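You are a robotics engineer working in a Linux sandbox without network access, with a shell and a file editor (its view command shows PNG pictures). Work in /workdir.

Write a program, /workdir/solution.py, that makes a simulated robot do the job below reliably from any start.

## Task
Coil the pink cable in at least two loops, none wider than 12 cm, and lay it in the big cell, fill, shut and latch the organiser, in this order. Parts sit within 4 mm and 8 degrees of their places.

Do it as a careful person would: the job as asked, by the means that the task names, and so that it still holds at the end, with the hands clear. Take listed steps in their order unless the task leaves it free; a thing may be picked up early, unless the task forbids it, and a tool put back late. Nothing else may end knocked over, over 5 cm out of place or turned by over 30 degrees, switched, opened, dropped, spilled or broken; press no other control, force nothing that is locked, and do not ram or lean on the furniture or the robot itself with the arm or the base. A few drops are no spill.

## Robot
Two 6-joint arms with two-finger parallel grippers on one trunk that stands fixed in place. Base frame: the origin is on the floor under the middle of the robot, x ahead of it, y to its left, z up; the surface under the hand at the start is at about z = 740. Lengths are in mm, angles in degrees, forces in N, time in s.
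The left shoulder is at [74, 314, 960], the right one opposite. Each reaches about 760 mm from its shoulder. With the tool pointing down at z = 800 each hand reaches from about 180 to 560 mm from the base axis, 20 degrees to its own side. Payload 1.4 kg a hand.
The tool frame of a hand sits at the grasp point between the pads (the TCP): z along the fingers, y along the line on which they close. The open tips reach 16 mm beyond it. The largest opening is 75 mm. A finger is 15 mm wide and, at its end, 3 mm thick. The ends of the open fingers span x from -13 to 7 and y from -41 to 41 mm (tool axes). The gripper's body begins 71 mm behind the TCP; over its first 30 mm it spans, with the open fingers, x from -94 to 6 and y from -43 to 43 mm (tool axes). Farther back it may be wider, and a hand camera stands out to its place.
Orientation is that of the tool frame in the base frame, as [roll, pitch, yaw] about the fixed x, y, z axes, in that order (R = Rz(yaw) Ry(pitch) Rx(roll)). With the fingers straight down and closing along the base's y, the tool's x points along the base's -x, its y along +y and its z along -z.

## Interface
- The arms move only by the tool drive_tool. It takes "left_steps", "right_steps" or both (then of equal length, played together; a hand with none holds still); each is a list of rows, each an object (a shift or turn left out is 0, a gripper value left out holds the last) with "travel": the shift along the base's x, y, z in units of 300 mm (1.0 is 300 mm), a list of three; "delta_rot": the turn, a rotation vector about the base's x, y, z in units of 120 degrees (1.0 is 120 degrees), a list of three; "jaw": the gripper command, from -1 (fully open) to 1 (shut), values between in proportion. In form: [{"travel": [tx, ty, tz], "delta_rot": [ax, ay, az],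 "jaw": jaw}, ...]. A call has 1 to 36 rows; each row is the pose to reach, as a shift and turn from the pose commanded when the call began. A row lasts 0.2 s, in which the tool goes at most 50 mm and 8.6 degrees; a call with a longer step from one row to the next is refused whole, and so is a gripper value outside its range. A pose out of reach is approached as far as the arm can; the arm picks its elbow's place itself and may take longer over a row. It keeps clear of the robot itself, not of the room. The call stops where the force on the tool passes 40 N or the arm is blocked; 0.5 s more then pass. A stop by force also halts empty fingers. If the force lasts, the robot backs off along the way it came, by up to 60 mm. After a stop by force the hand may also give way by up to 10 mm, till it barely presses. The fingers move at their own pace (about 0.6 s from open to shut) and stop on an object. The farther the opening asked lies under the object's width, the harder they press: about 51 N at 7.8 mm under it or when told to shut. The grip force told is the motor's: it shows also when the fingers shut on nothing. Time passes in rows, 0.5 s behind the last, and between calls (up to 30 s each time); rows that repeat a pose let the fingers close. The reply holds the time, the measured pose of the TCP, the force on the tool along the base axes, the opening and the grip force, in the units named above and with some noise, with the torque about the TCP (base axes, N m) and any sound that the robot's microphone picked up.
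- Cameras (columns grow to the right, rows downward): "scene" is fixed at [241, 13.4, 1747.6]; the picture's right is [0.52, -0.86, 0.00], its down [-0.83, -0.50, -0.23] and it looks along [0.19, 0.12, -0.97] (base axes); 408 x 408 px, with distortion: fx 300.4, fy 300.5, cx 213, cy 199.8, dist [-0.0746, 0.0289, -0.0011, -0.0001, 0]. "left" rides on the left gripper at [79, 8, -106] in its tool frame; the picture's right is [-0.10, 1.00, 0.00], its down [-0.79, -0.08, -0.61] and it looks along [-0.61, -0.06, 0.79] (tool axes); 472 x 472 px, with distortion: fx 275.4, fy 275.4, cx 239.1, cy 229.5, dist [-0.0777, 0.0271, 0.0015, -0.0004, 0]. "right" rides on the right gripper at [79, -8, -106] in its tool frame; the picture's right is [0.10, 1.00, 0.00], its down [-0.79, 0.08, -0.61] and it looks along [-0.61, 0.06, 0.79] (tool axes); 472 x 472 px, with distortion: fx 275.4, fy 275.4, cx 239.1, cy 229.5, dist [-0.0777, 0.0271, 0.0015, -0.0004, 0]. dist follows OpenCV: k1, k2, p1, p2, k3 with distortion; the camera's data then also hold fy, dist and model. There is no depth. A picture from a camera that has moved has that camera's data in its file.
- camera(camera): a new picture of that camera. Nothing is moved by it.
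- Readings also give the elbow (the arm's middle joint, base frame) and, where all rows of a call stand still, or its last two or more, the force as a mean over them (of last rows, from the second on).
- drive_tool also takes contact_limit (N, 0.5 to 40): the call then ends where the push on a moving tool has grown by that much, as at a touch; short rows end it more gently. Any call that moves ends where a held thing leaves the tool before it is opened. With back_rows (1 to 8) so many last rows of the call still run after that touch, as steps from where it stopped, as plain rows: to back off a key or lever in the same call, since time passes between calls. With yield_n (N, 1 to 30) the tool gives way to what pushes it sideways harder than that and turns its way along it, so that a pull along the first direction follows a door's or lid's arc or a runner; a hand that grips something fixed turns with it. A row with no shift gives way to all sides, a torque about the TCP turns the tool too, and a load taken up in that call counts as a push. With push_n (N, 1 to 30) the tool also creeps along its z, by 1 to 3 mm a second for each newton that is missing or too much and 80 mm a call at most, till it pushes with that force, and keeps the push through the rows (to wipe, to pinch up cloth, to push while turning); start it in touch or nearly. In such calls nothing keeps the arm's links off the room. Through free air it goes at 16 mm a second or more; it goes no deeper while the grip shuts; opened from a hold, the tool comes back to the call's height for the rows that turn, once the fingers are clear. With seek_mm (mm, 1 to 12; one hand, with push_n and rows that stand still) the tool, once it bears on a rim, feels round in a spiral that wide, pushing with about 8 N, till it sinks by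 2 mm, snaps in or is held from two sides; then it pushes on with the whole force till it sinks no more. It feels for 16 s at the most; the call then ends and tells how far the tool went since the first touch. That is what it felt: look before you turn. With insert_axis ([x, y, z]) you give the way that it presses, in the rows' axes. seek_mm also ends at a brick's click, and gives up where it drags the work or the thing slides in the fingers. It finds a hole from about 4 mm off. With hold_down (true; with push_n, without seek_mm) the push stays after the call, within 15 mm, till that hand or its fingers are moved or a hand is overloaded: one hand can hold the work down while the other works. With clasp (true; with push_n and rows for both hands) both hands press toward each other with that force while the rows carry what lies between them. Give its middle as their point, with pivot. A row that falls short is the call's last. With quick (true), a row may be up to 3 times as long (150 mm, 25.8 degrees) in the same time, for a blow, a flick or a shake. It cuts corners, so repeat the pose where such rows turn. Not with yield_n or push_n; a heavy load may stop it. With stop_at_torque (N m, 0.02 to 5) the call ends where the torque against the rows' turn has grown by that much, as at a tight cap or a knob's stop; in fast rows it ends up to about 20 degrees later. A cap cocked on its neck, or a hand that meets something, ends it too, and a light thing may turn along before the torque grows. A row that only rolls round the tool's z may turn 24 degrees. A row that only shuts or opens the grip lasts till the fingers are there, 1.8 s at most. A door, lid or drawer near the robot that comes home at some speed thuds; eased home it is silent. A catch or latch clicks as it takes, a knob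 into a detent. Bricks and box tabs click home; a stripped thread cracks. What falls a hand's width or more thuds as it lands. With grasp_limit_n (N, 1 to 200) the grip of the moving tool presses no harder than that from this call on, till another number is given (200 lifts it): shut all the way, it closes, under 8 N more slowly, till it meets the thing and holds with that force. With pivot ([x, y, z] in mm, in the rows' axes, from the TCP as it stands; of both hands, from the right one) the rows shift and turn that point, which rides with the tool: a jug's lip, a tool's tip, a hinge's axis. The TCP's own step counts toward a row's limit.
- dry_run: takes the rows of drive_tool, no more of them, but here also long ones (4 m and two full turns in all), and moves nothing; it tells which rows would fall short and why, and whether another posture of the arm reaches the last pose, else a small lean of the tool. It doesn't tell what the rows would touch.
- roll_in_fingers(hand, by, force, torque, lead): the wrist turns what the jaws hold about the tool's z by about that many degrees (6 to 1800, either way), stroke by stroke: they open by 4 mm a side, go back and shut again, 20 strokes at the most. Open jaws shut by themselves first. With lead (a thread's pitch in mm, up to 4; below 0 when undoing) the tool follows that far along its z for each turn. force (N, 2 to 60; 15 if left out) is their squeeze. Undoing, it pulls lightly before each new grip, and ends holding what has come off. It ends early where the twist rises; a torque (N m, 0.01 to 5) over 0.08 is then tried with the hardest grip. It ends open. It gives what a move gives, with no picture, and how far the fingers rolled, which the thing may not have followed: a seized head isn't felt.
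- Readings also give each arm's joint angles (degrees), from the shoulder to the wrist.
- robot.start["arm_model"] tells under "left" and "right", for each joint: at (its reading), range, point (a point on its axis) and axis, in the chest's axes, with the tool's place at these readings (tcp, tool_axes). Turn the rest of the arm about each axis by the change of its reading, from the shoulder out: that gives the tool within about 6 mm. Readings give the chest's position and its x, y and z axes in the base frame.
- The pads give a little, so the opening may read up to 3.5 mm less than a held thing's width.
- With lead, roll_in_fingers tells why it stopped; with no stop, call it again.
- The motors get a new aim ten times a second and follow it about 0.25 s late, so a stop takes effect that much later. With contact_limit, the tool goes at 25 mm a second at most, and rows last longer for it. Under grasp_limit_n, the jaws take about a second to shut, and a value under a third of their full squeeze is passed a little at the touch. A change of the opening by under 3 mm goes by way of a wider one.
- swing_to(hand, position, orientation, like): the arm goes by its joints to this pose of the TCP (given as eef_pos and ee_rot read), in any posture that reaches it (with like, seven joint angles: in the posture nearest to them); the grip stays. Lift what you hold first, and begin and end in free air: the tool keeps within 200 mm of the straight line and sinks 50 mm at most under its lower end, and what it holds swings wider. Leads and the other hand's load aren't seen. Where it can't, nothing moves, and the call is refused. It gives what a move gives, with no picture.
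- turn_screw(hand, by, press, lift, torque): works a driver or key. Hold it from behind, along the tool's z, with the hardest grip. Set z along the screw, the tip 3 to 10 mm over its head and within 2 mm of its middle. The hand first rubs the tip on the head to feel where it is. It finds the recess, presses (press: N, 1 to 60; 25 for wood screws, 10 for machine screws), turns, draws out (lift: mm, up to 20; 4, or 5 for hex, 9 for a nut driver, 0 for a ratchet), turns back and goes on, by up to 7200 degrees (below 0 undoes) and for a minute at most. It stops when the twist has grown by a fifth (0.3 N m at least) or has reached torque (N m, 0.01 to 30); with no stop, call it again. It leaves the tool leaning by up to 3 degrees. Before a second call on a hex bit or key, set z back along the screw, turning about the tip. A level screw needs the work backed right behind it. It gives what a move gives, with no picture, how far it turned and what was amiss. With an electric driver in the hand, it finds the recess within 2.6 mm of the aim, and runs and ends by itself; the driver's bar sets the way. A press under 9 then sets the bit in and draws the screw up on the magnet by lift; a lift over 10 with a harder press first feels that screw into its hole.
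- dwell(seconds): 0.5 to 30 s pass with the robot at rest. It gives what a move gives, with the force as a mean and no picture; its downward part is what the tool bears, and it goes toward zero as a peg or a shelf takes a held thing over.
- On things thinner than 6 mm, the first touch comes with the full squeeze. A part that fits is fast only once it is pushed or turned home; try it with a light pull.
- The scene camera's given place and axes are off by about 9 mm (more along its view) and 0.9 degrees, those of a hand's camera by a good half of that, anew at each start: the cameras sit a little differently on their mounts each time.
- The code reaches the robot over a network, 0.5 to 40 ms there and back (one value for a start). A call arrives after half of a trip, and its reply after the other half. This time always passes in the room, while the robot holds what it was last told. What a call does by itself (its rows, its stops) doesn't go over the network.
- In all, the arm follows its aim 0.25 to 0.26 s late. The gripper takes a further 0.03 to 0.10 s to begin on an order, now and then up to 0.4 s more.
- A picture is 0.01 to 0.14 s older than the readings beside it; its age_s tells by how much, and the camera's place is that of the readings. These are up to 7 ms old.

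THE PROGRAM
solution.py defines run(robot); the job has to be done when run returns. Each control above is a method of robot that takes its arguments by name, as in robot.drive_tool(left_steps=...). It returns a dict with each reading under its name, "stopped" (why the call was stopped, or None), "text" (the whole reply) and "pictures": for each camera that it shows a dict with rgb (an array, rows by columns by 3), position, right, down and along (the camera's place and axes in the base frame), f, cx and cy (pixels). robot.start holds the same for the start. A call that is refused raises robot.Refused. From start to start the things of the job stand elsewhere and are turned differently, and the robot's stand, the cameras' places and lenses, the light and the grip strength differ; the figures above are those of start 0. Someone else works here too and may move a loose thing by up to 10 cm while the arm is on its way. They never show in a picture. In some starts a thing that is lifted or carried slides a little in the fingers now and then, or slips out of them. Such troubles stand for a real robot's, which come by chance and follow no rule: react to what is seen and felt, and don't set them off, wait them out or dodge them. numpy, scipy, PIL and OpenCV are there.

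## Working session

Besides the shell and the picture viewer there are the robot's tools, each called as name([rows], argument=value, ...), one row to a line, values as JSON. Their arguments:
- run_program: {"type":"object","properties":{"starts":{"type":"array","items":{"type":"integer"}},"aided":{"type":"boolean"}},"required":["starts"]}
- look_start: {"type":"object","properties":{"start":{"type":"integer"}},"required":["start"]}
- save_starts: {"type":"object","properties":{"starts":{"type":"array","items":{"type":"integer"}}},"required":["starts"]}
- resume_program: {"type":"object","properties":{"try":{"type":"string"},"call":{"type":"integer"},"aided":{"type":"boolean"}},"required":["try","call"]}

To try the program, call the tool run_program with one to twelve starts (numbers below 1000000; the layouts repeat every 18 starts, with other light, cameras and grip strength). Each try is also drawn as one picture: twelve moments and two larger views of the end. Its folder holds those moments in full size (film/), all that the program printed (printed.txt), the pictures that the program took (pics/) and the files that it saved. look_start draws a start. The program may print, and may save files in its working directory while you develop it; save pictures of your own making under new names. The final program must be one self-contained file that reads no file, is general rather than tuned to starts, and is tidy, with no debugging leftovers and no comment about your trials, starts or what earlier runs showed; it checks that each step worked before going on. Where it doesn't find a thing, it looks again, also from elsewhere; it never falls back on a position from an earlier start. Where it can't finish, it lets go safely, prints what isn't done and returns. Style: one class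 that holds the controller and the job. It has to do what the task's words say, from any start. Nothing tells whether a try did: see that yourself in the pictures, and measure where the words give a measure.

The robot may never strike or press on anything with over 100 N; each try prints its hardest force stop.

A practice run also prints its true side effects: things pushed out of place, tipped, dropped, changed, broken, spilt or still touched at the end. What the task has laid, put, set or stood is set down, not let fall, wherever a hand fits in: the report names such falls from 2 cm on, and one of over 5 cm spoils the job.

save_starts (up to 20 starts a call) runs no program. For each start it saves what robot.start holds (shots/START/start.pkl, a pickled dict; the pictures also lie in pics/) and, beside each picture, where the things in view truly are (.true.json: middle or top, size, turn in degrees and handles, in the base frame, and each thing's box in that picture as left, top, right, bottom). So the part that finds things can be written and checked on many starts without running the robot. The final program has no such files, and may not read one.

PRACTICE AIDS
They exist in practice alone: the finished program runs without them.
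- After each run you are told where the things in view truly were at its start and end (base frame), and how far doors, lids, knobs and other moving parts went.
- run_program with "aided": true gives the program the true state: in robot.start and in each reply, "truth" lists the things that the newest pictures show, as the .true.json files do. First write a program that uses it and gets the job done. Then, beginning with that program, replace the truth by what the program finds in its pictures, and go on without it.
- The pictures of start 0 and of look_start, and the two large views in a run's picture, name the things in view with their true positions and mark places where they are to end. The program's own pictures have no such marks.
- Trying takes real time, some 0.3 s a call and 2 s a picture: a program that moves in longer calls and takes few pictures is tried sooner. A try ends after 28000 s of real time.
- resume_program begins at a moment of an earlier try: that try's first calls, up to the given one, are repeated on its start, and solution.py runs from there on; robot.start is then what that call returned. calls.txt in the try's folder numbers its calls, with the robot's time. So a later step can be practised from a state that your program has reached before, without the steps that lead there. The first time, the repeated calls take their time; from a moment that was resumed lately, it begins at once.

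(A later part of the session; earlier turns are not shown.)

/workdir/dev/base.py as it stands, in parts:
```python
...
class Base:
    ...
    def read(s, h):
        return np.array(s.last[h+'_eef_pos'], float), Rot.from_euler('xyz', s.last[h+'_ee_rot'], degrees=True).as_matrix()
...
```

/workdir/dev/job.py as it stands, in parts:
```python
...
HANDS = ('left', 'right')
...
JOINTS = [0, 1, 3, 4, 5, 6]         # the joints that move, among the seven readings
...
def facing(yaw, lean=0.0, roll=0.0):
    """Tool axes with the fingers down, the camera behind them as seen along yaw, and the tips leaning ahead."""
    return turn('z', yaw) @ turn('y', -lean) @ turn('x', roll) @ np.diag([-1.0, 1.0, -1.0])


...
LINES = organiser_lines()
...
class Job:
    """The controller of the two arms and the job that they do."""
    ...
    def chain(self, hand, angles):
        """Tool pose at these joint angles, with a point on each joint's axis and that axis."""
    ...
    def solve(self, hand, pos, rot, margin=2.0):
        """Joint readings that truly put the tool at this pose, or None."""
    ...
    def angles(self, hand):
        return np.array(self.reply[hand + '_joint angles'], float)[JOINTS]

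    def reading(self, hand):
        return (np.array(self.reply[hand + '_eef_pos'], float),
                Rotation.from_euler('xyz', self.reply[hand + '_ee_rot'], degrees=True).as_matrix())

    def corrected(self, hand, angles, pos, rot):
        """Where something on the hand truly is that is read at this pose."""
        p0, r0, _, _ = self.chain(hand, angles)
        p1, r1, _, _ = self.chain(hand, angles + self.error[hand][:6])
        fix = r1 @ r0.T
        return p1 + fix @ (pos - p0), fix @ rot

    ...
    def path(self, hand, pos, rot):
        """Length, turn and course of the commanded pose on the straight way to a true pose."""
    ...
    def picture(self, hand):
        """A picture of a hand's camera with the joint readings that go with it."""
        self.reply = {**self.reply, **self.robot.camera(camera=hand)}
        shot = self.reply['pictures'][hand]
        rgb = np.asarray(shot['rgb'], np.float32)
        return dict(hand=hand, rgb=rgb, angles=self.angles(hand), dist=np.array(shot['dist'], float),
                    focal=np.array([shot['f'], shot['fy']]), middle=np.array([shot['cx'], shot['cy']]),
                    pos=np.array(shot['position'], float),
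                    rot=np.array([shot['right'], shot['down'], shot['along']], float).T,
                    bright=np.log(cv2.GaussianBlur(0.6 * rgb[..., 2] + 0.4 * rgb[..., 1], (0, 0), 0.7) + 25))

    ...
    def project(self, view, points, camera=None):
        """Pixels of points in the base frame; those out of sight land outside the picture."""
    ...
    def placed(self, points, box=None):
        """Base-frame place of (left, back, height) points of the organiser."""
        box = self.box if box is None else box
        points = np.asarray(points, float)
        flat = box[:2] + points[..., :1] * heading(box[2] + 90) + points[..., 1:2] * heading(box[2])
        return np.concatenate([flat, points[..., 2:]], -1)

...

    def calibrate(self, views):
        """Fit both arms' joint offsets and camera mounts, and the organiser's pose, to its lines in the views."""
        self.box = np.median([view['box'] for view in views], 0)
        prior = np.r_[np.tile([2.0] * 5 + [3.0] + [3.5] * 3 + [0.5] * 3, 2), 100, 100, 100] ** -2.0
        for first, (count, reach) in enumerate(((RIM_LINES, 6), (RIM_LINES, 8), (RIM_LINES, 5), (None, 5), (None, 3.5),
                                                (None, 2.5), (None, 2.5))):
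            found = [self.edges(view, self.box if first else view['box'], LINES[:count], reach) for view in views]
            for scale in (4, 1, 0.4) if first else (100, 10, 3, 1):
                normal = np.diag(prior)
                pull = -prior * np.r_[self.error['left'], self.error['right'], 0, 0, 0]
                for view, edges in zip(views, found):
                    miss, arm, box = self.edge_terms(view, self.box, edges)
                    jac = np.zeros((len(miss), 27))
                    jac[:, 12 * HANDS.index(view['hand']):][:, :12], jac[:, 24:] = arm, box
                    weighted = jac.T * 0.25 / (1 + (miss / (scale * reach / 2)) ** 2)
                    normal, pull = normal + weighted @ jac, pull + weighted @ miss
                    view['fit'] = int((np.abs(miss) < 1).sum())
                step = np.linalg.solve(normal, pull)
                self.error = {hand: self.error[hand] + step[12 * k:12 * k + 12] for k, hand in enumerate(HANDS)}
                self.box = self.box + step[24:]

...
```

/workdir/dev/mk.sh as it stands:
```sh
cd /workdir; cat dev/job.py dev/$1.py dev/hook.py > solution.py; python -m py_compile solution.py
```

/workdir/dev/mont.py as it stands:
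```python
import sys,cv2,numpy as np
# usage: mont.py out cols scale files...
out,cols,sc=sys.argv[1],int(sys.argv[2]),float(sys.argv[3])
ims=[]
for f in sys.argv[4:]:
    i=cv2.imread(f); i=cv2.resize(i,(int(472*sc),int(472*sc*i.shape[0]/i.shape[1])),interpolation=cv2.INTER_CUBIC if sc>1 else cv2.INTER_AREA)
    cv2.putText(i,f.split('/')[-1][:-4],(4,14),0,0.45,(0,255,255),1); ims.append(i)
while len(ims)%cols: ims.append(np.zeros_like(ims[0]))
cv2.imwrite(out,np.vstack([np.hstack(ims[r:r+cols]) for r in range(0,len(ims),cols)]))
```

```bash
cd /workdir; python dev/mont.py v/a.png 4 0.7 runs/011_start13/pics/*right.png; cat runs/011_start13/printed.txt | head -60 | cut -c1-220
```

```text
both [(array([  0.4, -11.6,   6. ]), [-1.0, -4.4, 0.3], 14.4), (array([-0.2,  3. ,  5.3]), [-0.8, 1.2, 0.8], 9.9)] None []
span 912.5718656631926
right cmd [ 255. -300.  758.] err [ 1.  12.2  3.2] rot [ 3.8  0.2 -2. ] F [0.8, 3.6, 0.5] w 9.9 None t 40.5
both [(array([ 2.4, -1.8,  1.6]), [1.1, 3.1, -1.4], 14.4), (array([2.2, 1.8, 3.4]), [-1.6, 0.1, 0.3], 9.9)] None []
right cmd [ 255. -300.  752.] err [3.3 4.9 3.8] rot [ 1.6 -0.1 -0.6] F [0.6, 2.1, 2.0] w 29.6 None t 42.9
right cmd [ 255. -300.  800.] err [-1.9  1.7  0.2] rot [ 0.5  0.8 -0.5] F [-0.5, 0.3, -0.5] w 29.6 None t 43.8
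right cmd [ 265. -270.  880.] err [ 0.2 -1.1 -0.5] rot [ 0.4  0.7 -0.3] F [-0.2, -0.1, -1.1] w 74.5 None t 45.1
grasp [ 268.09442857 -204.76858727  743.        ] -68.00228523027769
right cmd [ 268.1 -204.8  790. ] err [ 2.4 -1.   3.9] rot [ 0.4 -0.2 -0.3] F [1.2, -0.6, -0.8] w 33.8 None t 47.5
right cmd [ 268.1 -204.8  747. ] err [ 4.  -0.3  8.7] rot [ 0.6 -0.6 -0.3] F [-0.6, -2.5, 12.8] w 33.8 None t 48.9
right cmd [ 268.1 -204.8  747. ] err [10.9  1.9  8.5] rot [ 1.1 -2.2 -0.4] F [-0.1, -0.7, 5.8] w 1.9 None t 50.4
right cmd [ 268.1 -204.8  762. ] err [-1.4 -1.2 -0.1] rot [ 0.4  0.6 -0.4] F [1.1, -0.3, -1.5] w 1.9 None t 51.2
both [(array([ -2.6, -12.5,  -1.4]), [0.0, -1.3, -1.8], 14.4), (array([-2.1,  6. ,  1.5]), [0.8, 2.2, -1.0], 1.9)] None []
span 836.2190323115111
right cmd [ 255. -300.  758.] err [-0.3  9.8  2.1] rot [ 3.   0.5 -1.6] F [0.0, 2.4, -0.4] w 1.9 None t 56.0
both [(array([3.4, 1. , 1.8]), [-0.2, 1.0, -0.7], 14.4), (array([0.5, 2.2, 3.8]), [-0.3, 0.5, 0.2], 1.9)] None []
right cmd [ 255. -300.  752.] err [1.6 1.6 3.9] rot [ 0.5  0.1 -0.1] F [1.2, 1.7, 0.1] w 29.6 None t 58.4
right cmd [ 255. -300.  800.] err [-2.8  1.2  0.3] rot [ 0.5  0.8 -0.1] F [0.1, 0.8, -1.8] w 29.6 None t 59.3
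right cmd [ 265. -270.  880.] err [-1.5 -0.2 -0.2] rot [ 0.5  0.9 -0.6] F [0.2, -0.4, -0.4] w 74.9 None t 60.7
grasp [ 221.208741   -215.05781318  743.        ] -73.35076988930706
right cmd [ 221.2 -215.1  790. ] err [ 5.1 -2.7  5.7] rot [ 0.5 -0.   1.4] F [-0.7, 0.1, 0.5] w 33.8 None t 63.2
right cmd [ 221.2 -215.1  747. ] err [ 6.  -1.   8.8] rot [ 0.7 -0.4  1.3] F [-1.7, -2.8, 12.6] w 33.8 None t 64.6
right cmd [ 221.2 -215.1  747. ] err [13.6  1.2  8.9] rot [ 1.1 -2.4  1.1] F [1.2, -1.8, 7.0] w 1.5 None t 66.1
right cmd [ 221.2 -215.1  762. ] err [ 1.2 -1.8  2.3] rot [0.4 0.2 1.2] F [0.9, -0.5, -1.5] w 1.5 None t 66.9
both [(array([-2.5, -8.1,  1.1]), [0.4, -0.5, -1.4], 14.4), (array([-1.3,  5.4,  5.9]), [-0.4, 2.6, 0.3], 1.5)] None []
span 764.7982544436147
right cmd [ 255. -300.  758.] err [2.1 8.6 5.1] rot [3.2 0.4 0.4] F [-1.3, 2.7, 1.1] w 1.1 None t 71.8
both [(array([2.2, 0.8, 3.5]), [0.2, 1.4, -1.0], 14.4), (array([3.3, 0.7, 5.7]), [1.0, -0.4, 0.0], 1.1)] None []
right cmd [ 255. -300.  752.] err [3.5 0.2 5.6] rot [ 0.7 -0.1  1.8] F [0.0, -0.1, 0.0] w 30.4 None t 74.4
right cmd [ 255. -300.  800.] err [-0.9 -0.9  1.5] rot [0.7 0.7 1.6] F [-0.9, 0.1, -1.8] w 30.4 None t 75.3
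right cmd [ 265. -270.  880.] err [ 0.3 -2.6  0.1] rot [0.3 1.1 1.6] F [-0.1, 0.2, -0.9] w 74.9 None t 76.7
grasp [ 241.71774992 -214.9219564   743.        ] -75.41592921741206
right cmd [ 241.7 -214.9  790. ] err [ 3.7 -3.   5.9] rot [ 0.3 -0.1  1.2] F [1.0, 0.9, -0.7] w 33.8 None t 79.3
right cmd [ 241.7 -214.9  747. ] err [ 4.9 -2.6  9.1] rot [ 0.4 -0.4  1.1] F [-0.9, -1.1, 8.5] w 33.4 None t 80.6
right cmd [ 241.7 -214.9  747. ] err [ 6.7 -2.1  8.7] rot [ 0.5 -0.5  1.3] F [1.2, -0.5, 5.8] w 1.9 None t 82.2
right cmd [ 241.7 -214.9  762. ] err [ 1.  -3.2  3.1] rot [0.4 0.5 1.4] F [0.4, 0.1, -1.1] w 1.9 None t 82.9
both [(array([ -5.3, -10.1,   3. ]), [0.8, -2.0, -1.6], 14.4), (array([-3.4,  8.9,  4.8]), [-0.9, 2.7, 0.3], 1.9)] None []
span 687.9705589630997
right cmd [ 255. -300.  758.] err [ 1.  12.7  4.7] rot [4.1 0.3 0.2] F [-0.6, 3.7, 0.4] w 1.9 None t 87.8
both [(array([1.7, 1.1, 4.1]), [1.2, 0.4, -1.0], 14.4), (array([3.9, 1.3, 6.5]), [0.2, 1.2, 1.4], 1.5)] None []
right cmd [ 255. -300.  752.] err [3.  0.2 5.6] rot [0.4 0.  1.5] F [-0.3, -0.1, 0.1] w 29.6 None t 90.1
right cmd [ 255. -300.  800.] err [-2.4 -0.5  1.8] rot [0.4 0.8 1.4] F [-0.6, -0.3, -1.3] w 29.6 None t 91.1
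right cmd [ 265. -270.  880.] err [-1.6 -3.4  1.1] rot [0.3 1.1 1.4] F [0.3, 0.2, -0.8] w 74.9 None t 92.4
grasp [ 226.61909814 -215.02401528  743.        ] -85.9332447887457
right cmd [ 226.6 -215.   790. ] err [ 3.9 -2.1  5.4] rot [ 0.4 -0.1  1.4] F [0.6, -0.5, 1.4] w 33.8 None t 95.2
right cmd [ 226.6 -215.   747. ] err [ 4.9 -1.5  9.6] rot [ 0.5 -0.5  1.4] F [-1.9, -2.6, 11.7] w 33.4 None t 96.5
right cmd [ 226.6 -215.   747. ] err [12.5  0.   9.1] rot [ 0.8 -1.8  1.2] F [-1.1, -1.0, 6.1] w 1.9 None t 98.1
right cmd [ 226.6 -215.   762. ] err [ 0.6 -3.   3. ] rot [0.3 0.6 1.1] F [0.1, 0.3, -1.4] w 1.9 None t 98.8
both [(array([-2.7, -8.4,  3.4]), [0.5, -3.6, -1.5], 14.4), (array([-2.8,  7.1,  5.2]), [-1.0, 3.8, 1.1], 1.9)] None []
span 614.6879696236132
right cmd [ 255. -300.  758.] err [ 2.5 12.5  5.2] rot [ 4.1  0.2 -0.2] F [-0.6, 3.7, 0.3] w 1.5 None t 103.7
both [(array([ 3.5, -0.7,  4.6]), [1.0, 0.6, -0.3], 14.4), (array([2.9, 0.1, 5.7]), [1.6, 0.5, -0.2], 1.5)] None []
right cmd [ 255. -300.  752.] err [3.  0.  5.7] rot [0.5 0.  1.6] F [0.5, 0.6, 0.9] w 29.6 None t 106.2
right cmd [ 255. -300.  800.] err [ 0.  -0.5  0.9] rot [0.5 0.8 1.6] F [1.7, 1.0, -1.5] w 29.6 None t 107.1
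right cmd [ 265. -270.  880.] err [ 0.5 -2.7 -1.2] rot [0.4 0.7 1.3] F [0.6, -0.1, -0.2] w 74.9 None t 108.5
                                                                                                                                                                                                                            
```

View /workdir/v/a.png

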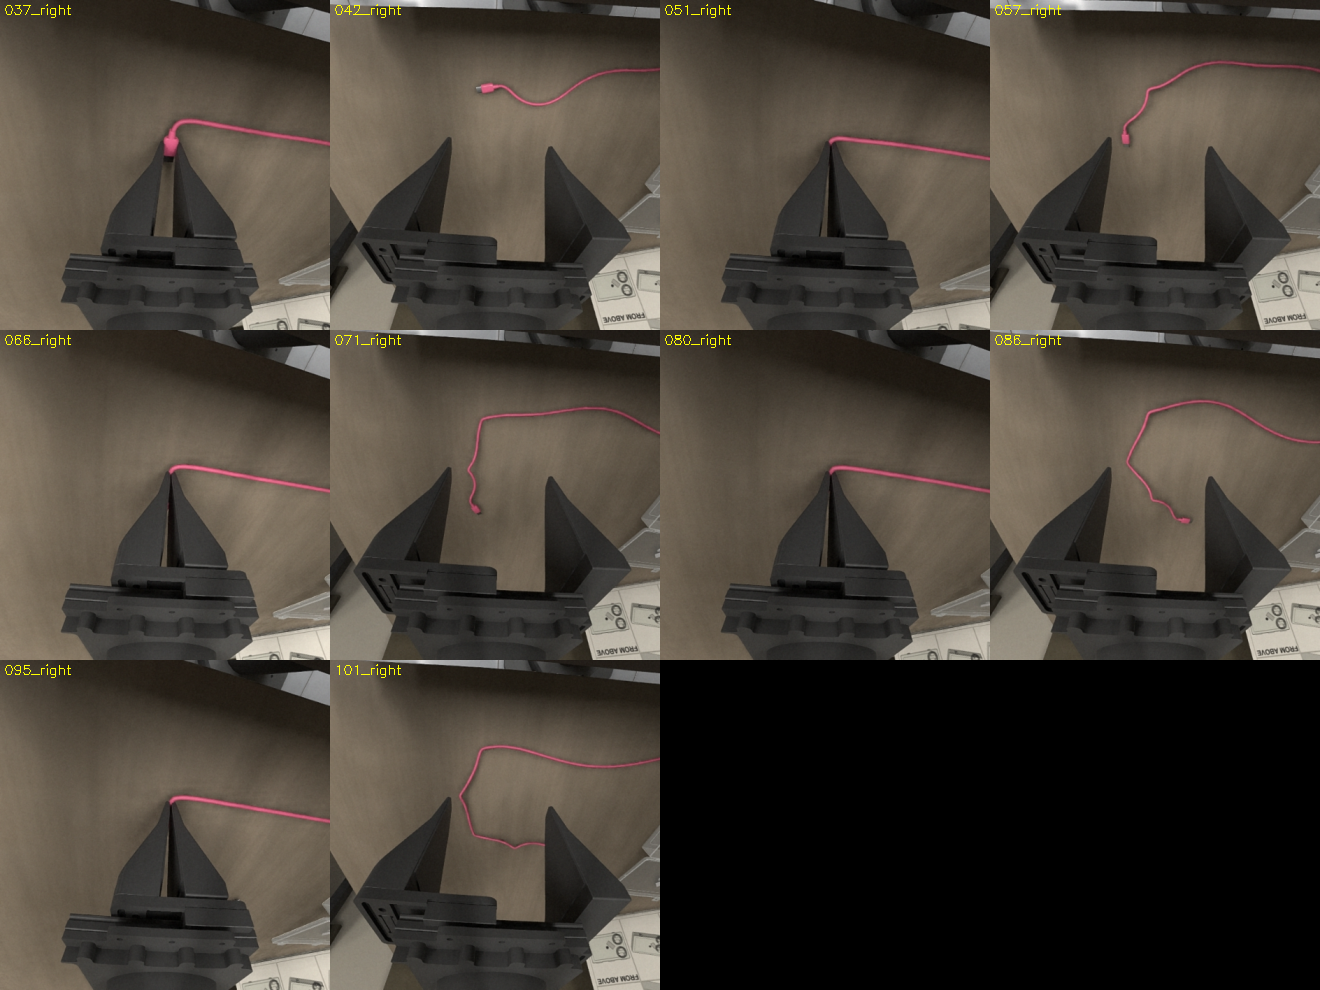

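```bash
cd /workdir; cat runs/015_start13/log.txt | cut -c1-260 | head -12; cat > dev/off.py <<'E'
import pickle, sys, numpy as np, cv2, json, glob
sys.path.insert(0,'/workdir/dev')
from job import *
np.set_printoptions(precision=1, suppress=True, linewidth=200, legacy='1.25')
class R: pass
def load(run, name='cal.pkl'):
    d=pickle.load(open(f'/workdir/runs/{run}/{name}','rb')); r=R(); r.start=d['start']; s=Job(r); s.error=d['error']; s.box=d['box']
    s.note=lambda *w: print(*w)
    return s,d
def overlay(s,v,k=2):
    im=cv2.resize(np.uint8(np.clip(v['rgb'][...,::-1]*1.3,0,255)),None,fx=k,fy=k,interpolation=cv2.INTER_CUBIC)
    for a,b in LINES:
        for p in s.project(v,s.placed(np.linspace(a,b,14))): cv2.circle(im,tuple(np.int32((p+.5)*k*16-8)),20,(0,0,255),-1,cv2.LINE_AA,4)
    return im
def sheet(ims,cols,path):
    ims=list(ims)
    while len(ims)%cols: ims.append(np.zeros_like(ims[0]))
    cv2.imwrite(path,np.vstack([np.hstack(ims[r:r+cols]) for r in range(0,len(ims),cols)]))
E
cat > v/t1.py <<'E'
import sys; sys.path.insert(0,'/workdir/dev')
from off import *
for run in ('015_start13','015_start2'):
    s,d=load(run); V=d['views']; T={t['name']:t for t in d['start']['truth']}
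    print(run,s.box,T['big cell']['top'],T['big cell']['yaw']+90,[v['fit'] for v in V],[v['hand'][0] for v in V]); print(s.error)
    if run.endswith('13'): sheet([overlay(s,v,1) for v in V],4,'/workdir/v/a.png')
E
python v/t1.py
```

```text
36.6 box [356.2  91.6  -9.4] [(31, 494), (28, 349), (30, 430), (28, 483), (29, 366), (29, 320), (33, 304), (23, 424), (20, 391), (25, 493), (20, 500), (21, 411)] [-1.4 -0.3  1.2  0.4 -2.7 -3.9 -4.   0.5  3.6  0.2 -0.5  0.1] [-1.1  0.2  1.6  1.6 -2.   1.5 -0.8 
36.6 true [363.0, 90.0, 742.0] -10.0
42.2 0 25 753 0 [ 307.  -296.2] 38.119585912688876
42.2     down [  1.9   0.5 755.8] [ 0.  -0.4 -0.1] [-0.5, 0.3, 1.3] 25.5
43.1     shut [  1.2   0.4 755.6] [-0.2 -0.2 -0.1] [0.2, -0.4, 4.1] 0.0
43.9     up [ -5.    0.2 772.4] [-0.2  0.7  0. ] [0.8, 0.2, -1.8] 0.0
51.2 1 25 750 0 [ 320.3 -291.2] 48.23220225178261
51.2     down [  3.4   2.1 752.4] [ 0.  -0.5 -0.1] [-0.3, 0.7, 3.3] 25.5
52.2     shut [  1.    2.8 752.2] [ 0.3 -0.  -0.2] [0.1, -0.4, 2.5] 1.5
52.9     up [ -3.5   1.4 769.9] [ 0.1  1.3 -0.1] [1.3, 0.7, -1.6] 1.5
60.2 2 25 756 0 [ 326.8 -288.1] 46.333496819913194
60.2     down [  2.9   0.9 758.2] [-0.  -0.6 -0.1] [0.7, 0.5, 0.2] 25.1
015_start13 [356.2  91.6  -9.4] [363.0, 90.0, 742.0] -10.0 [494, 349, 430, 483, 366, 320, 304, 424, 391, 493, 500, 411] ['l', 'l', 'l', 'l', 'l', 'l', 'l', 'r', 'r', 'r', 'r', 'r']
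{'left': array([-1.4, -0.3,  1.2,  0.4, -2.7, -3.9, -4. ,  0.5,  3.6,  0.2, -0.5,  0.1]), 'right': array([-1.1,  0.2,  1.6,  1.6, -2. ,  1.5, -0.8, -2.1, -4. ,  0.3,  0.3,  0.2])}
015_start2 [375.5   6.9   9. ] [382.0, 11.0, 742.0] 9.0 [479, 417, 448, 502, 382, 499, 467, 453, 338, 390, 481, 364, 475, 409] ['l', 'l', 'l', 'l', 'l', 'l', 'l', 'r', 'r', 'r', 'r', 'r', 'r', 'r']
{'left': array([ 1. , -0.4,  0.8, -0.3,  0.7, -2.8,  3.6, -2.8,  1.4, -0.8, -0. ,  0.2]), 'right': array([-0. , -0.5,  0.4,  1.6,  1.2, -2.2, -6.6,  5.7,  4.5,  0.2, -0. , -0.3])}
```

View /workdir/v/a.png

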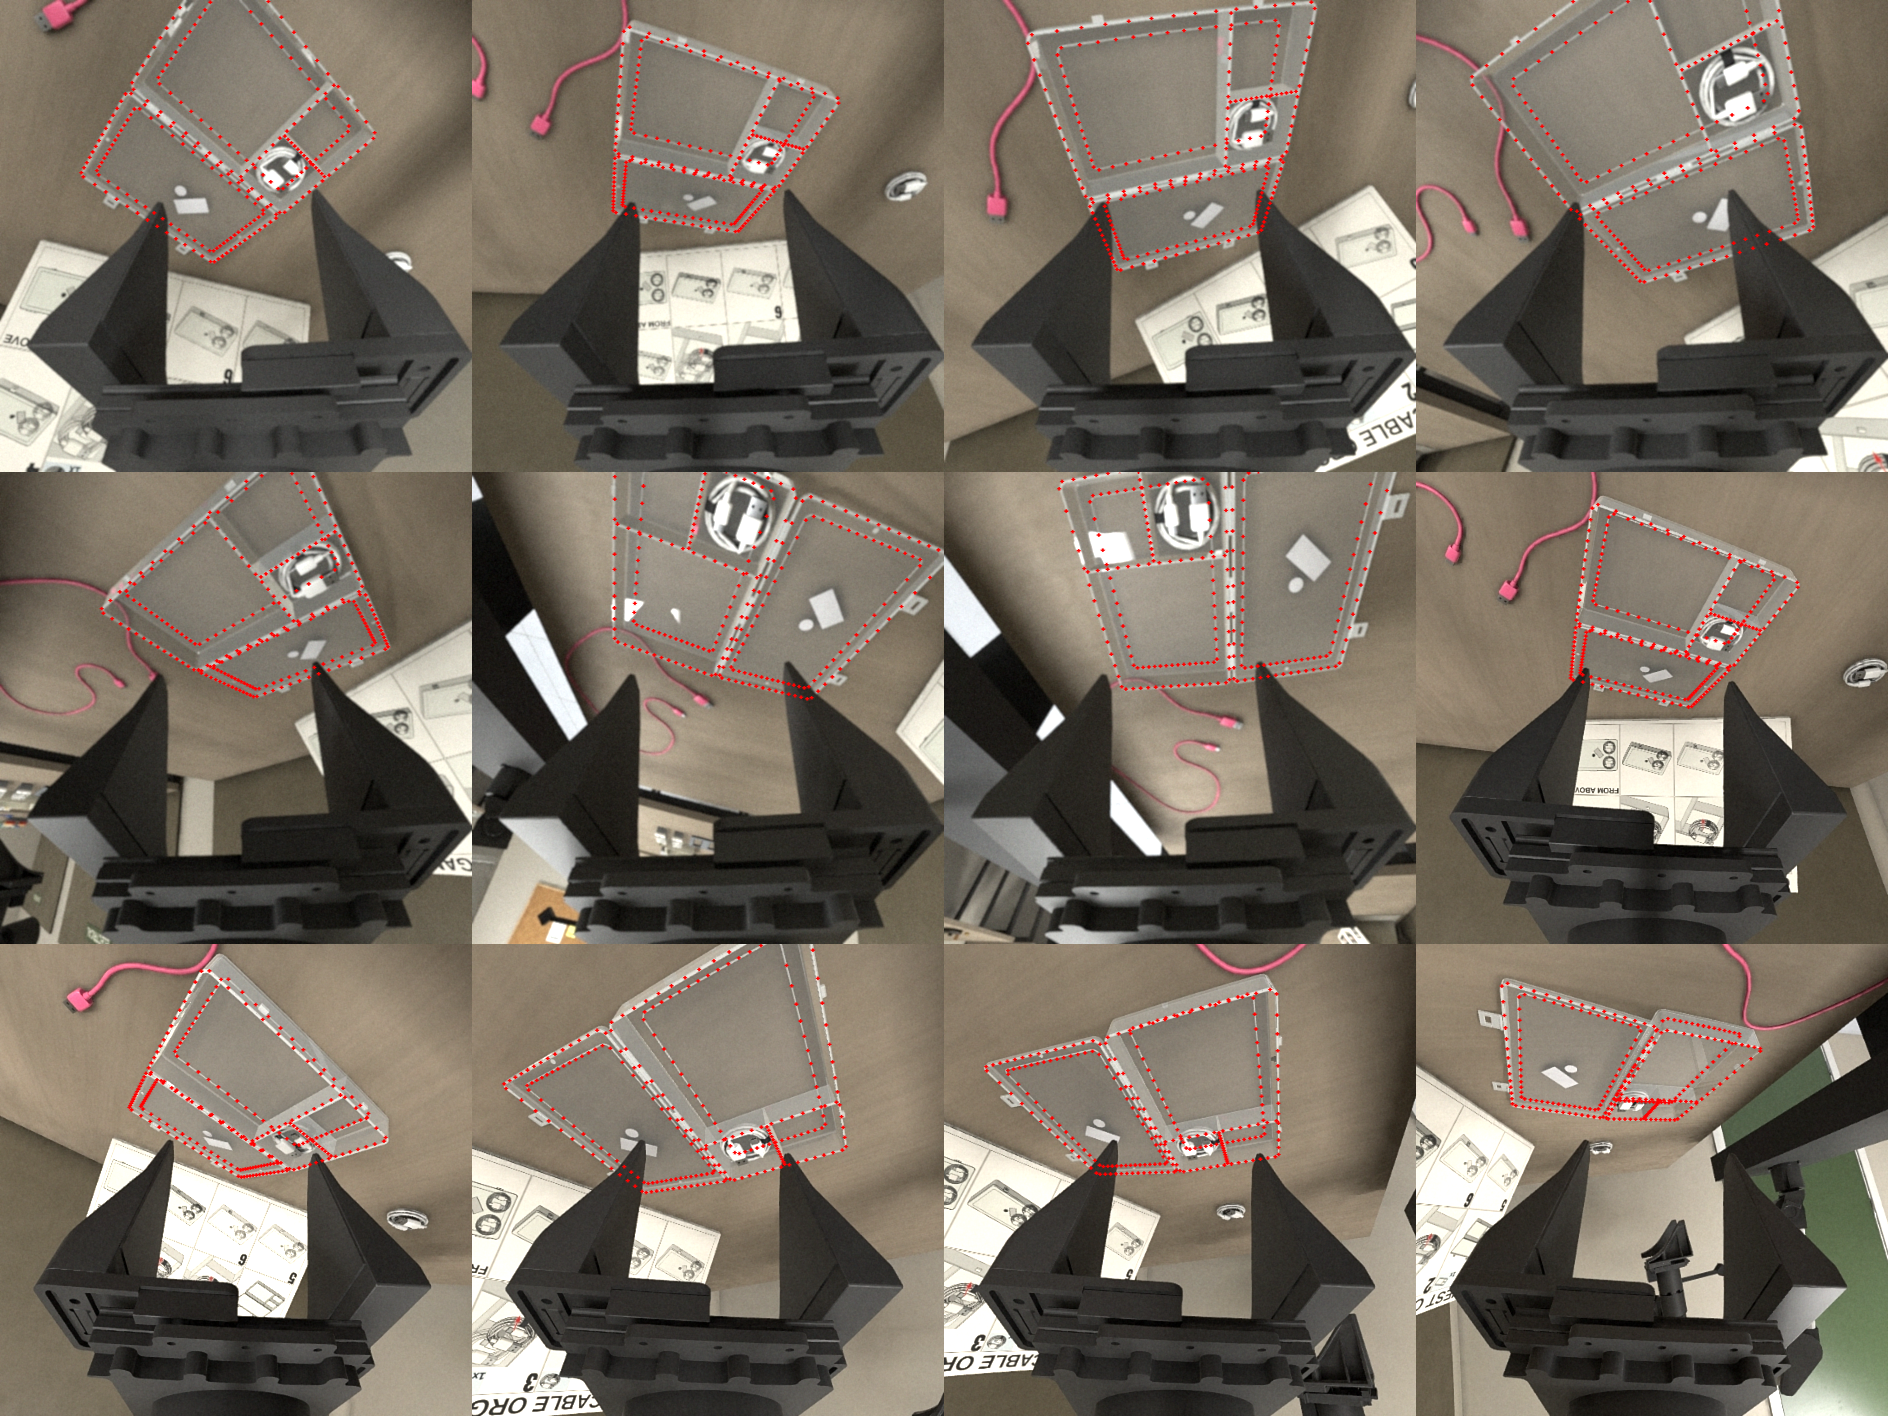

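```bash
cd /workdir; cat > v/t1.py <<'E'
import sys; sys.path.insert(0,'/workdir/dev')
from off import *
from scipy.optimize import least_squares
from scipy.spatial.transform import Rotation
def view(st,h):
    shot=st['pictures'][h]; rgb=np.asarray(shot['rgb'],np.float32)
    return dict(hand=h,rgb=rgb,dist=np.array(shot['dist'],float),focal=np.array([shot['f'],shot['fy']]),middle=np.array([shot['cx'],shot['cy']]),pos=np.array(shot['position'],float),rot=np.array([shot['right'],shot['down'],shot['along']],float).T,angles=np.array(st[h+'_joint angles'])[JOINTS])
ims=[]
for k in range(18):
    st=pickle.load(open(f'/workdir/shots/{k}/start.pkl','rb')); r=R(); r.start=st; s=Job(r)
    for h in HANDS:
        v=view(st,h); p,Rm=s.reading(h)
        if k<2: print((v['pos']-p)@Rm, st[h+'_grip_width'])
        for sg in (-1,1):
            px=s.project(v,p+Rm@[0,39*sg,16]); x,y=np.int32(np.round(px))
            c=cv2.resize(np.uint8(np.clip(v['rgb'][y-24:y+24,x-24:x+24,::-1]*1.5,0,255)),None,fx=3,fy=3,interpolation=cv2.INTER_CUBIC); cv2.circle(c,(73,73),2,(0,0,255),-1); ims.append(c)
sheet(ims,12,'/workdir/v/a.png')
E
python v/t1.py
```

```text
[  78.3    6.6 -106.2] 75.1
[  79.6   -8.3 -105.3] 75.1
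[  79.1    9.1 -106.5] 75.0
[  79.    -7.8 -105.4] 75.0
```

View /workdir/v/a.png

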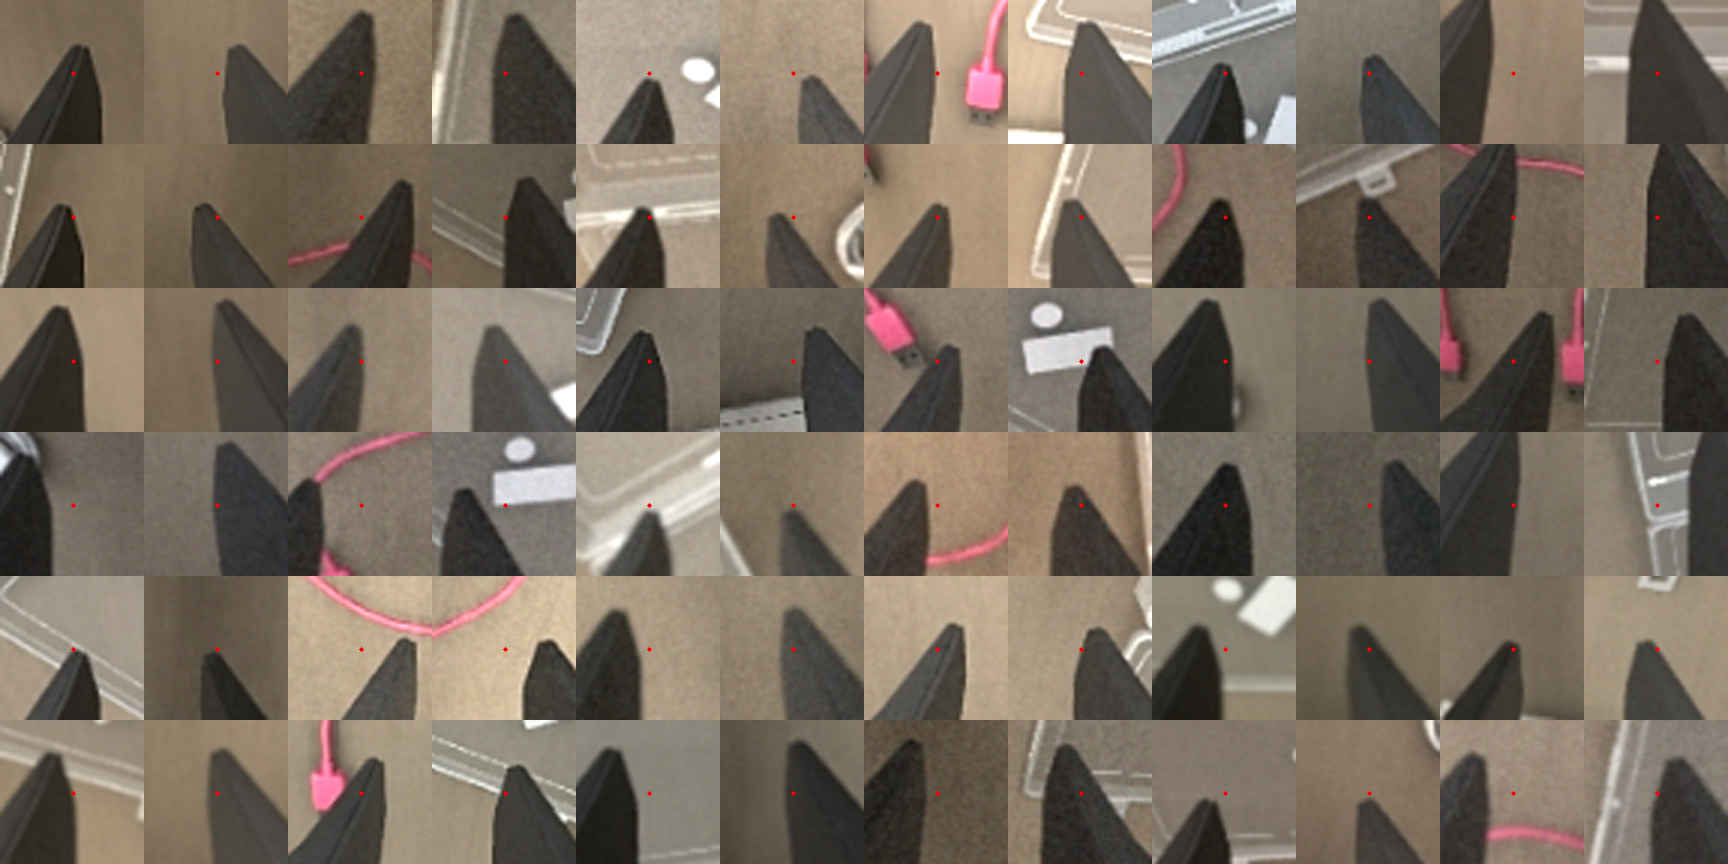

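```bash
cd /workdir; cat > v/t1.py <<'E'
import sys; sys.path.insert(0,'/workdir/dev')
from off import *
from scipy.optimize import least_squares
def view(st,h):
    shot=st['pictures'][h]; rgb=np.asarray(shot['rgb'],np.float32)
    return dict(hand=h,rgb=rgb,dist=np.array(shot['dist'],float),focal=np.array([shot['f'],shot['fy']]),middle=np.array([shot['cx'],shot['cy']]),pos=np.array(shot['position'],float),rot=np.array([shot['right'],shot['down'],shot['along']],float).T,angles=np.array(st[h+'_joint angles'])[JOINTS])
def tip(grey,px,sg):
    x,y=np.int32(np.round(px)); w=ndi.gaussian_filter(grey[y-40:y+60,x-45:x+45],0.7)
    dark=np.percentile(w[-25:],25); light=np.median(w[:25])
    lab,n=ndi.label(ndi.binary_opening(w<0.5*(dark+light),np.ones((2,2))))
    m=lab==np.bincount(lab[-1][lab[-1]>0]).argmax()
    rows,cols=np.nonzero(m); top=rows<rows.min()+3
    return np.array([cols[top].mean()+x-45,rows.min()-0.5+y-40])
D=[];ims=[]
for k in range(18):
    st=pickle.load(open(f'/workdir/shots/{k}/start.pkl','rb')); r=R(); r.start=st; s=Job(r)
    for h in HANDS:
        v=view(st,h); p,Rm=s.reading(h)
        t=[tip(v['rgb'].mean(2),s.project(v,p+Rm@[3,39*sg,16]),sg) for sg in (-1,1)]
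        # tip pair in tool frame, assuming spacing 78 along y
        f=lambda a: np.concatenate([s.project(v,p+Rm@(a+[0,39*sg,0]))-q for sg,q in zip((-1,1),t)])
        o=least_squares(f,[0,0,16.]); D.append(np.r_[o.x,o.fun[1]-o.fun[3]])
D=np.array(D); print(D.T); print(np.median(D,0),D.mean(0),D.std(0))
E
python v/t1.py
```

```text
[[  6.2   9.7   2.7  23.4  22.8  15.3  23.    3.  -10.8  -0.1   3.9  15.5  12.5   5.5  22.3  11.4  12.9   7.7  25.3   3.9  -1.1   5.8   9.3  22.3  -1.5   2.   11.7   3.5   7.2  -0.3  10.7   4.5
   13.2   8.9   2.2  14.1]
 [  3.1   0.1   2.2  -8.   10.3  -4.9   8.2   5.5 -14.1  -0.8  -0.3  -1.    0.6  -2.5   9.7  -1.    0.8   4.6  -4.6  -8.4  -0.1  -3.1   3.5   1.9  -0.3   7.5  -1.6   2.4  -2.5  -1.1  -0.6   1.8
   -2.1  -4.4  -1.6  -2.8]
 [ 14.5  20.2  10.8   0.5  -9.9  16.2  -6.5  25.4  57.7  21.   16.5  18.5  15.   19.8  -8.5   6.2  15.3  20.4  -7.   15.5  16.1  13.7  14.    8.1  18.   16.9  10.6  18.4  13.   19.   13.1  19.5
   10.2  18.1  10.9   5. ]
 [  0.8   0.2  -0.4  17.7 -14.3   0.7 -22.4  -1.  -32.7  -1.5   0.2  -0.6  -0.8  -0.3  -4.5   6.5   1.2   0.4   5.3   2.1  -2.    0.5   0.2  -1.   -1.3   0.6   0.1   0.6  -0.1   0.2   0.2   0.8
   -1.3   1.2  -0.5   0. ]]
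[ 8.3 -0.4 15.2  0.1] [ 9.1 -0.1 13.5 -1.3] [ 8.3  4.9 11.4  7.7]
```

```bash
cd /workdir; python - <<'E'
s=open('dev/job.py').read()
s=s.replace('''    def calibrate(self, views):
''','''    def fingertips(self, views):
        """Pixels of the two open fingertips, which stand dark in all the views of one hand."""
        grey = np.median([view['rgb'].mean(2) / np.median(view['rgb'][:200]) for view in views], 0)
        found = []
        for x, y in np.round(self.tip_pixels(views[0])).astype(int):
            patch = ndi.gaussian_filter(grey[y - 40:y + 60, x - 45:x + 45], 0.7)
            level = (np.percentile(patch[-25:], 25) + np.median(patch[:25])) / 2
            labels = ndi.label(ndi.binary_opening(patch < level, np.ones((2, 2))))[0]
            rows, cols = np.nonzero(labels == np.bincount(labels[-1], minlength=2)[1:].argmax() + 1)
            found.append([cols[rows < rows.min() + 3].mean() + x - 45, rows.min() + y - 40.5])
        return np.array(found)

    def tip_pixels(self, view):
        """Where the open fingertips should show in a view."""
        pos, rot, _, _ = self.chain(view['hand'], view['angles'] + self.error[view['hand']][:6])
        return self.project(view, pos + np.array([[6, -39, 15.5], [6, 39, 15.5]]) @ rot.T)

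    def tip_terms(self, view, found):
        """Distances of the found fingertips from the model's, and their slopes for the camera's mount."""
        error, now, slopes = self.error[view['hand']], self.tip_pixels(view), []
        for k in range(6, 12):
            error[k] += 0.01
            slopes.append((self.tip_pixels(view) - now).ravel() / 0.01)
            error[k] -= 0.01
        return (found - now).ravel(), np.transpose(slopes)

    def calibrate(self, views):
''')
s=s.replace('''        for first, (count, reach)''','''        own = [[view for view in views if view['hand'] == hand] for hand in HANDS]
        tips = [self.fingertips(some) for some in own]
        for first, (count, reach)''')
s=s.replace('''                step = np.linalg.solve(normal, pull)
''','''                for k, (some, seen) in enumerate(zip(own, tips)):
                    (miss, jac), mount = self.tip_terms(some[0], seen), slice(12 * k + 6, 12 * k + 12)
                    if abs(miss[1] - miss[3]) < 5:
                        normal[mount, mount] += jac.T @ jac
                        pull[mount] += jac.T @ miss
                step = np.linalg.solve(normal, pull)
''')
open('dev/job.py','w').write(s)
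E
grep -h "shut" runs/015_start2/log.txt | cut -c1-120; cat > v/t1.py <<'E'
import sys,time; sys.path.insert(0,'/workdir/dev')
from off import *
for run,z in (('015_start13',752.3),('015_start2',759)):
    s,d=load(run); V=d['views']; T={t['name']:t for t in d['start']['truth']}
    q=s.solve('right',np.array([320,-291,z]),facing(48)); old=dict(s.error)
    s.error={h:np.zeros(12) for h in HANDS}; t=time.time(); s.calibrate(V)
    print(run,time.time()-t,s.box,T['big cell']['top'],T['big cell']['yaw']+90,[v['fit'] for v in V]); print(s.error)
    for h in HANDS:
        W=[v for v in V if v['hand']==h]; print(s.fingertips(W)-s.tip_pixels(W[0]), [np.round(s.tip_pixels(w)-s.tip_pixels(W[0]),1).max() for w in W])
    print(s.chain('right',q+s.error['right'][:6])[0])
E
python v/t1.py
```

```text
46.3     shut [  1.5  -1.9 759.1] [-0.8 -0.5 -0.2] [-0.3, -1.6, 2.3] 1.3
55.0     shut [  0.5  -2.4 759. ] [-0.8 -0.5 -0. ] [0.9, 1.4, 7.2] 1.4
63.5     shut [  1.6  -0.8 761.4] [-0.5 -0.6  0.1] [-0.6, -0.1, 1.3] 2.2
72.3     shut [  1.9  -1.1 759.3] [-0.5 -0.4 -0.2] [-0.5, 0.0, 3.2] 1.0
83.2     shut [  4.1  -4.5 759.3] [-0.4 -0.7 -0.2] [-0.9, 0.8, 2.5] 1.3
94.2     shut [ -0.5  -0.5 759.3] [-0.5 -0.2  0.1] [0.6, -0.6, 4.3] 1.0
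103.2     shut [  4.6 -14.1 761.1] [-3.4 -0.7 -0.5] [-0.2, -1.5, 10.0] 0.0
111.9     shut [ -0.    0.6 758. ] [-0.5  0.3 -0.2] [-1.9, 2.1, 10.8] 1.0
015_start13 0.6323509216308594 [355.8  90.8  -9.6] [363.0, 90.0, 742.0] -10.0 [491, 346, 433, 484, 365, 318, 300, 420, 393, 489, 507, 400]
{'left': array([-1.3, -0.4,  1.3,  0.4, -2.6, -3.8, -4.2,  1.1,  3.8,  0.3, -0.4,  0.1]), 'right': array([-1.2,  0.2,  1.3,  2. , -2. ,  1.8,  0.8, -1.9, -2.5,  0.3,  0.2, -0.1])}
[[-1.5 -0.3]
 [ 0.3  0.7]] [0.0, 1.8, 2.3, 3.8, 2.7, 3.0, 3.4]
[[ 0.8  0.6]
 [-0.3  0.6]] [0.0, -0.5, 0.9, 0.9, 3.2]
[ 320.7 -291.1  753.3]
015_start2 0.7140507698059082 [376.4   8.    9.1] [382.0, 11.0, 742.0] 9.0 [459, 414, 443, 501, 397, 498, 470, 437, 301, 272, 472, 410, 471, 404]
{'left': array([ 0.8, -0.3,  0.8, -0.3,  0.8, -3.2,  3.2, -3.3,  0.5, -0.8,  0.1,  0. ]), 'right': array([ 0. , -0.2,  0.7,  1. ,  1.2, -2.2, -9.3,  5.2, -0.1,  0.1,  0.2, -0.3])}
[[-0.1 -1.4]
 [ 0.3 -1.2]] [0.0, 1.0, 2.1, 2.1, 3.7, 3.3, 2.5]
[[ 0.6 -1.6]
 [ 0.3 -2.1]] [0.0, -0.2, -0.8, -0.6, -0.2, -0.1, -0.5]
[ 318.7 -291.1  756.4]
```

```bash
cd /workdir; python - <<'E'
s=open('dev/job.py').read()
s=s.replace("""        pos, rot, _, _ = self.chain(view['hand'], view['angles'] + self.error[view['hand']][:6])
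        return self.project""","""        pos, rot = self.corrected(view['hand'], view['angles'], *view['tool'])
        return self.project""")
s=s.replace("return dict(hand=hand, rgb=rgb, angles=self.angles(hand), dist=np.array(shot['dist'], float),\n                    focal=np.array([shot['f'], shot['fy']]), middle=np.array([shot['cx'], shot['cy']]),\n                    pos=np.array(shot['position'], float),",
"return dict(hand=hand, rgb=rgb, angles=self.angles(hand), tool=self.reading(hand),\n                    focal=np.array([shot['f'], shot['fy']]), middle=np.array([shot['cx'], shot['cy']]),\n                    dist=np.array(shot['dist'], float), pos=np.array(shot['position'], float),")
s=s.replace("+= jac.T @ jac\n","+= 10 * jac.T @ jac\n").replace("pull[mount] += jac.T @ miss","pull[mount] += 10 * jac.T @ miss")
open('dev/job.py','w').write(s)
s=open('v/t1.py').read()
s=s.replace("    q=s.solve(","""    st=pickle.load(open(f'/workdir/shots/{run[9:]}/start.pkl','rb'))
    for v in V:
        h=v['hand']; sh=st['pictures'][h]; p=np.array(st[h+'_eef_pos']); Rt=Rotation.from_euler('xyz',st[h+'_ee_rot'],degrees=True).as_matrix()
        Rc=np.array([sh['right'],sh['down'],sh['along']]).T; Rn=v['rot']@Rc.T@Rt; v['tool']=(v['pos']-Rn@Rt.T@(sh['position']-p),Rn)
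    q=s.solve(""")
open('v/t1.py','w').write(s)
E
python v/t1.py
```

```text
015_start13 0.6829240322113037 [355.7  88.8  -9.7] [363.0, 90.0, 742.0] -10.0 [468, 334, 437, 482, 355, 294, 293, 409, 391, 490, 501, 398]
{'left': array([-0.9, -0.7,  1.5,  0.2, -2.5, -3.6, -5.1,  2.8,  4.6,  0.6, -0.2,  0.1]), 'right': array([-1.4,  0.2,  1.1,  2.3, -2. ,  1.8,  2. , -1.7, -2.8,  0.3,  0.1, -0.1])}
[[-0.6 -0.2]
 [ 0.2  0.3]] [0.0, -0.0, 0.0, -0.0, -0.0, 0.0, 0.0]
[[ 0.3  0.1]
 [-0.3  0.1]] [0.0, -0.0, -0.0, -0.0, -0.0]
[ 320.6 -291.9  753.5]
015_start2 0.7662169933319092 [377.5   7.4   9.2] [382.0, 11.0, 742.0] 9.0 [429, 431, 427, 491, 390, 504, 467, 447, 296, 248, 467, 395, 438, 403]
{'left': array([ 0.9, -0.4,  0.9, -0.5,  0.8, -2.9,  2. , -1.8,  0.2, -0.6,  0.3,  0.1]), 'right': array([-0. , -0.1,  0.8,  0.9,  1.2, -2.4, -9.6,  4.6, -0.6,  0. ,  0.2, -0.3])}
[[-0.4 -0.4]
 [ 0.1 -0.1]] [0.0, -0.0, -0.0, -0.0, -0.0, -0.0, 0.0]
[[ 0.2 -0.1]
 [ 0.2 -0.2]] [0.0, -0.0, -0.0, -0.0, -0.0, 0.0, 0.0]
[ 318.8 -291.7  756.1]
```

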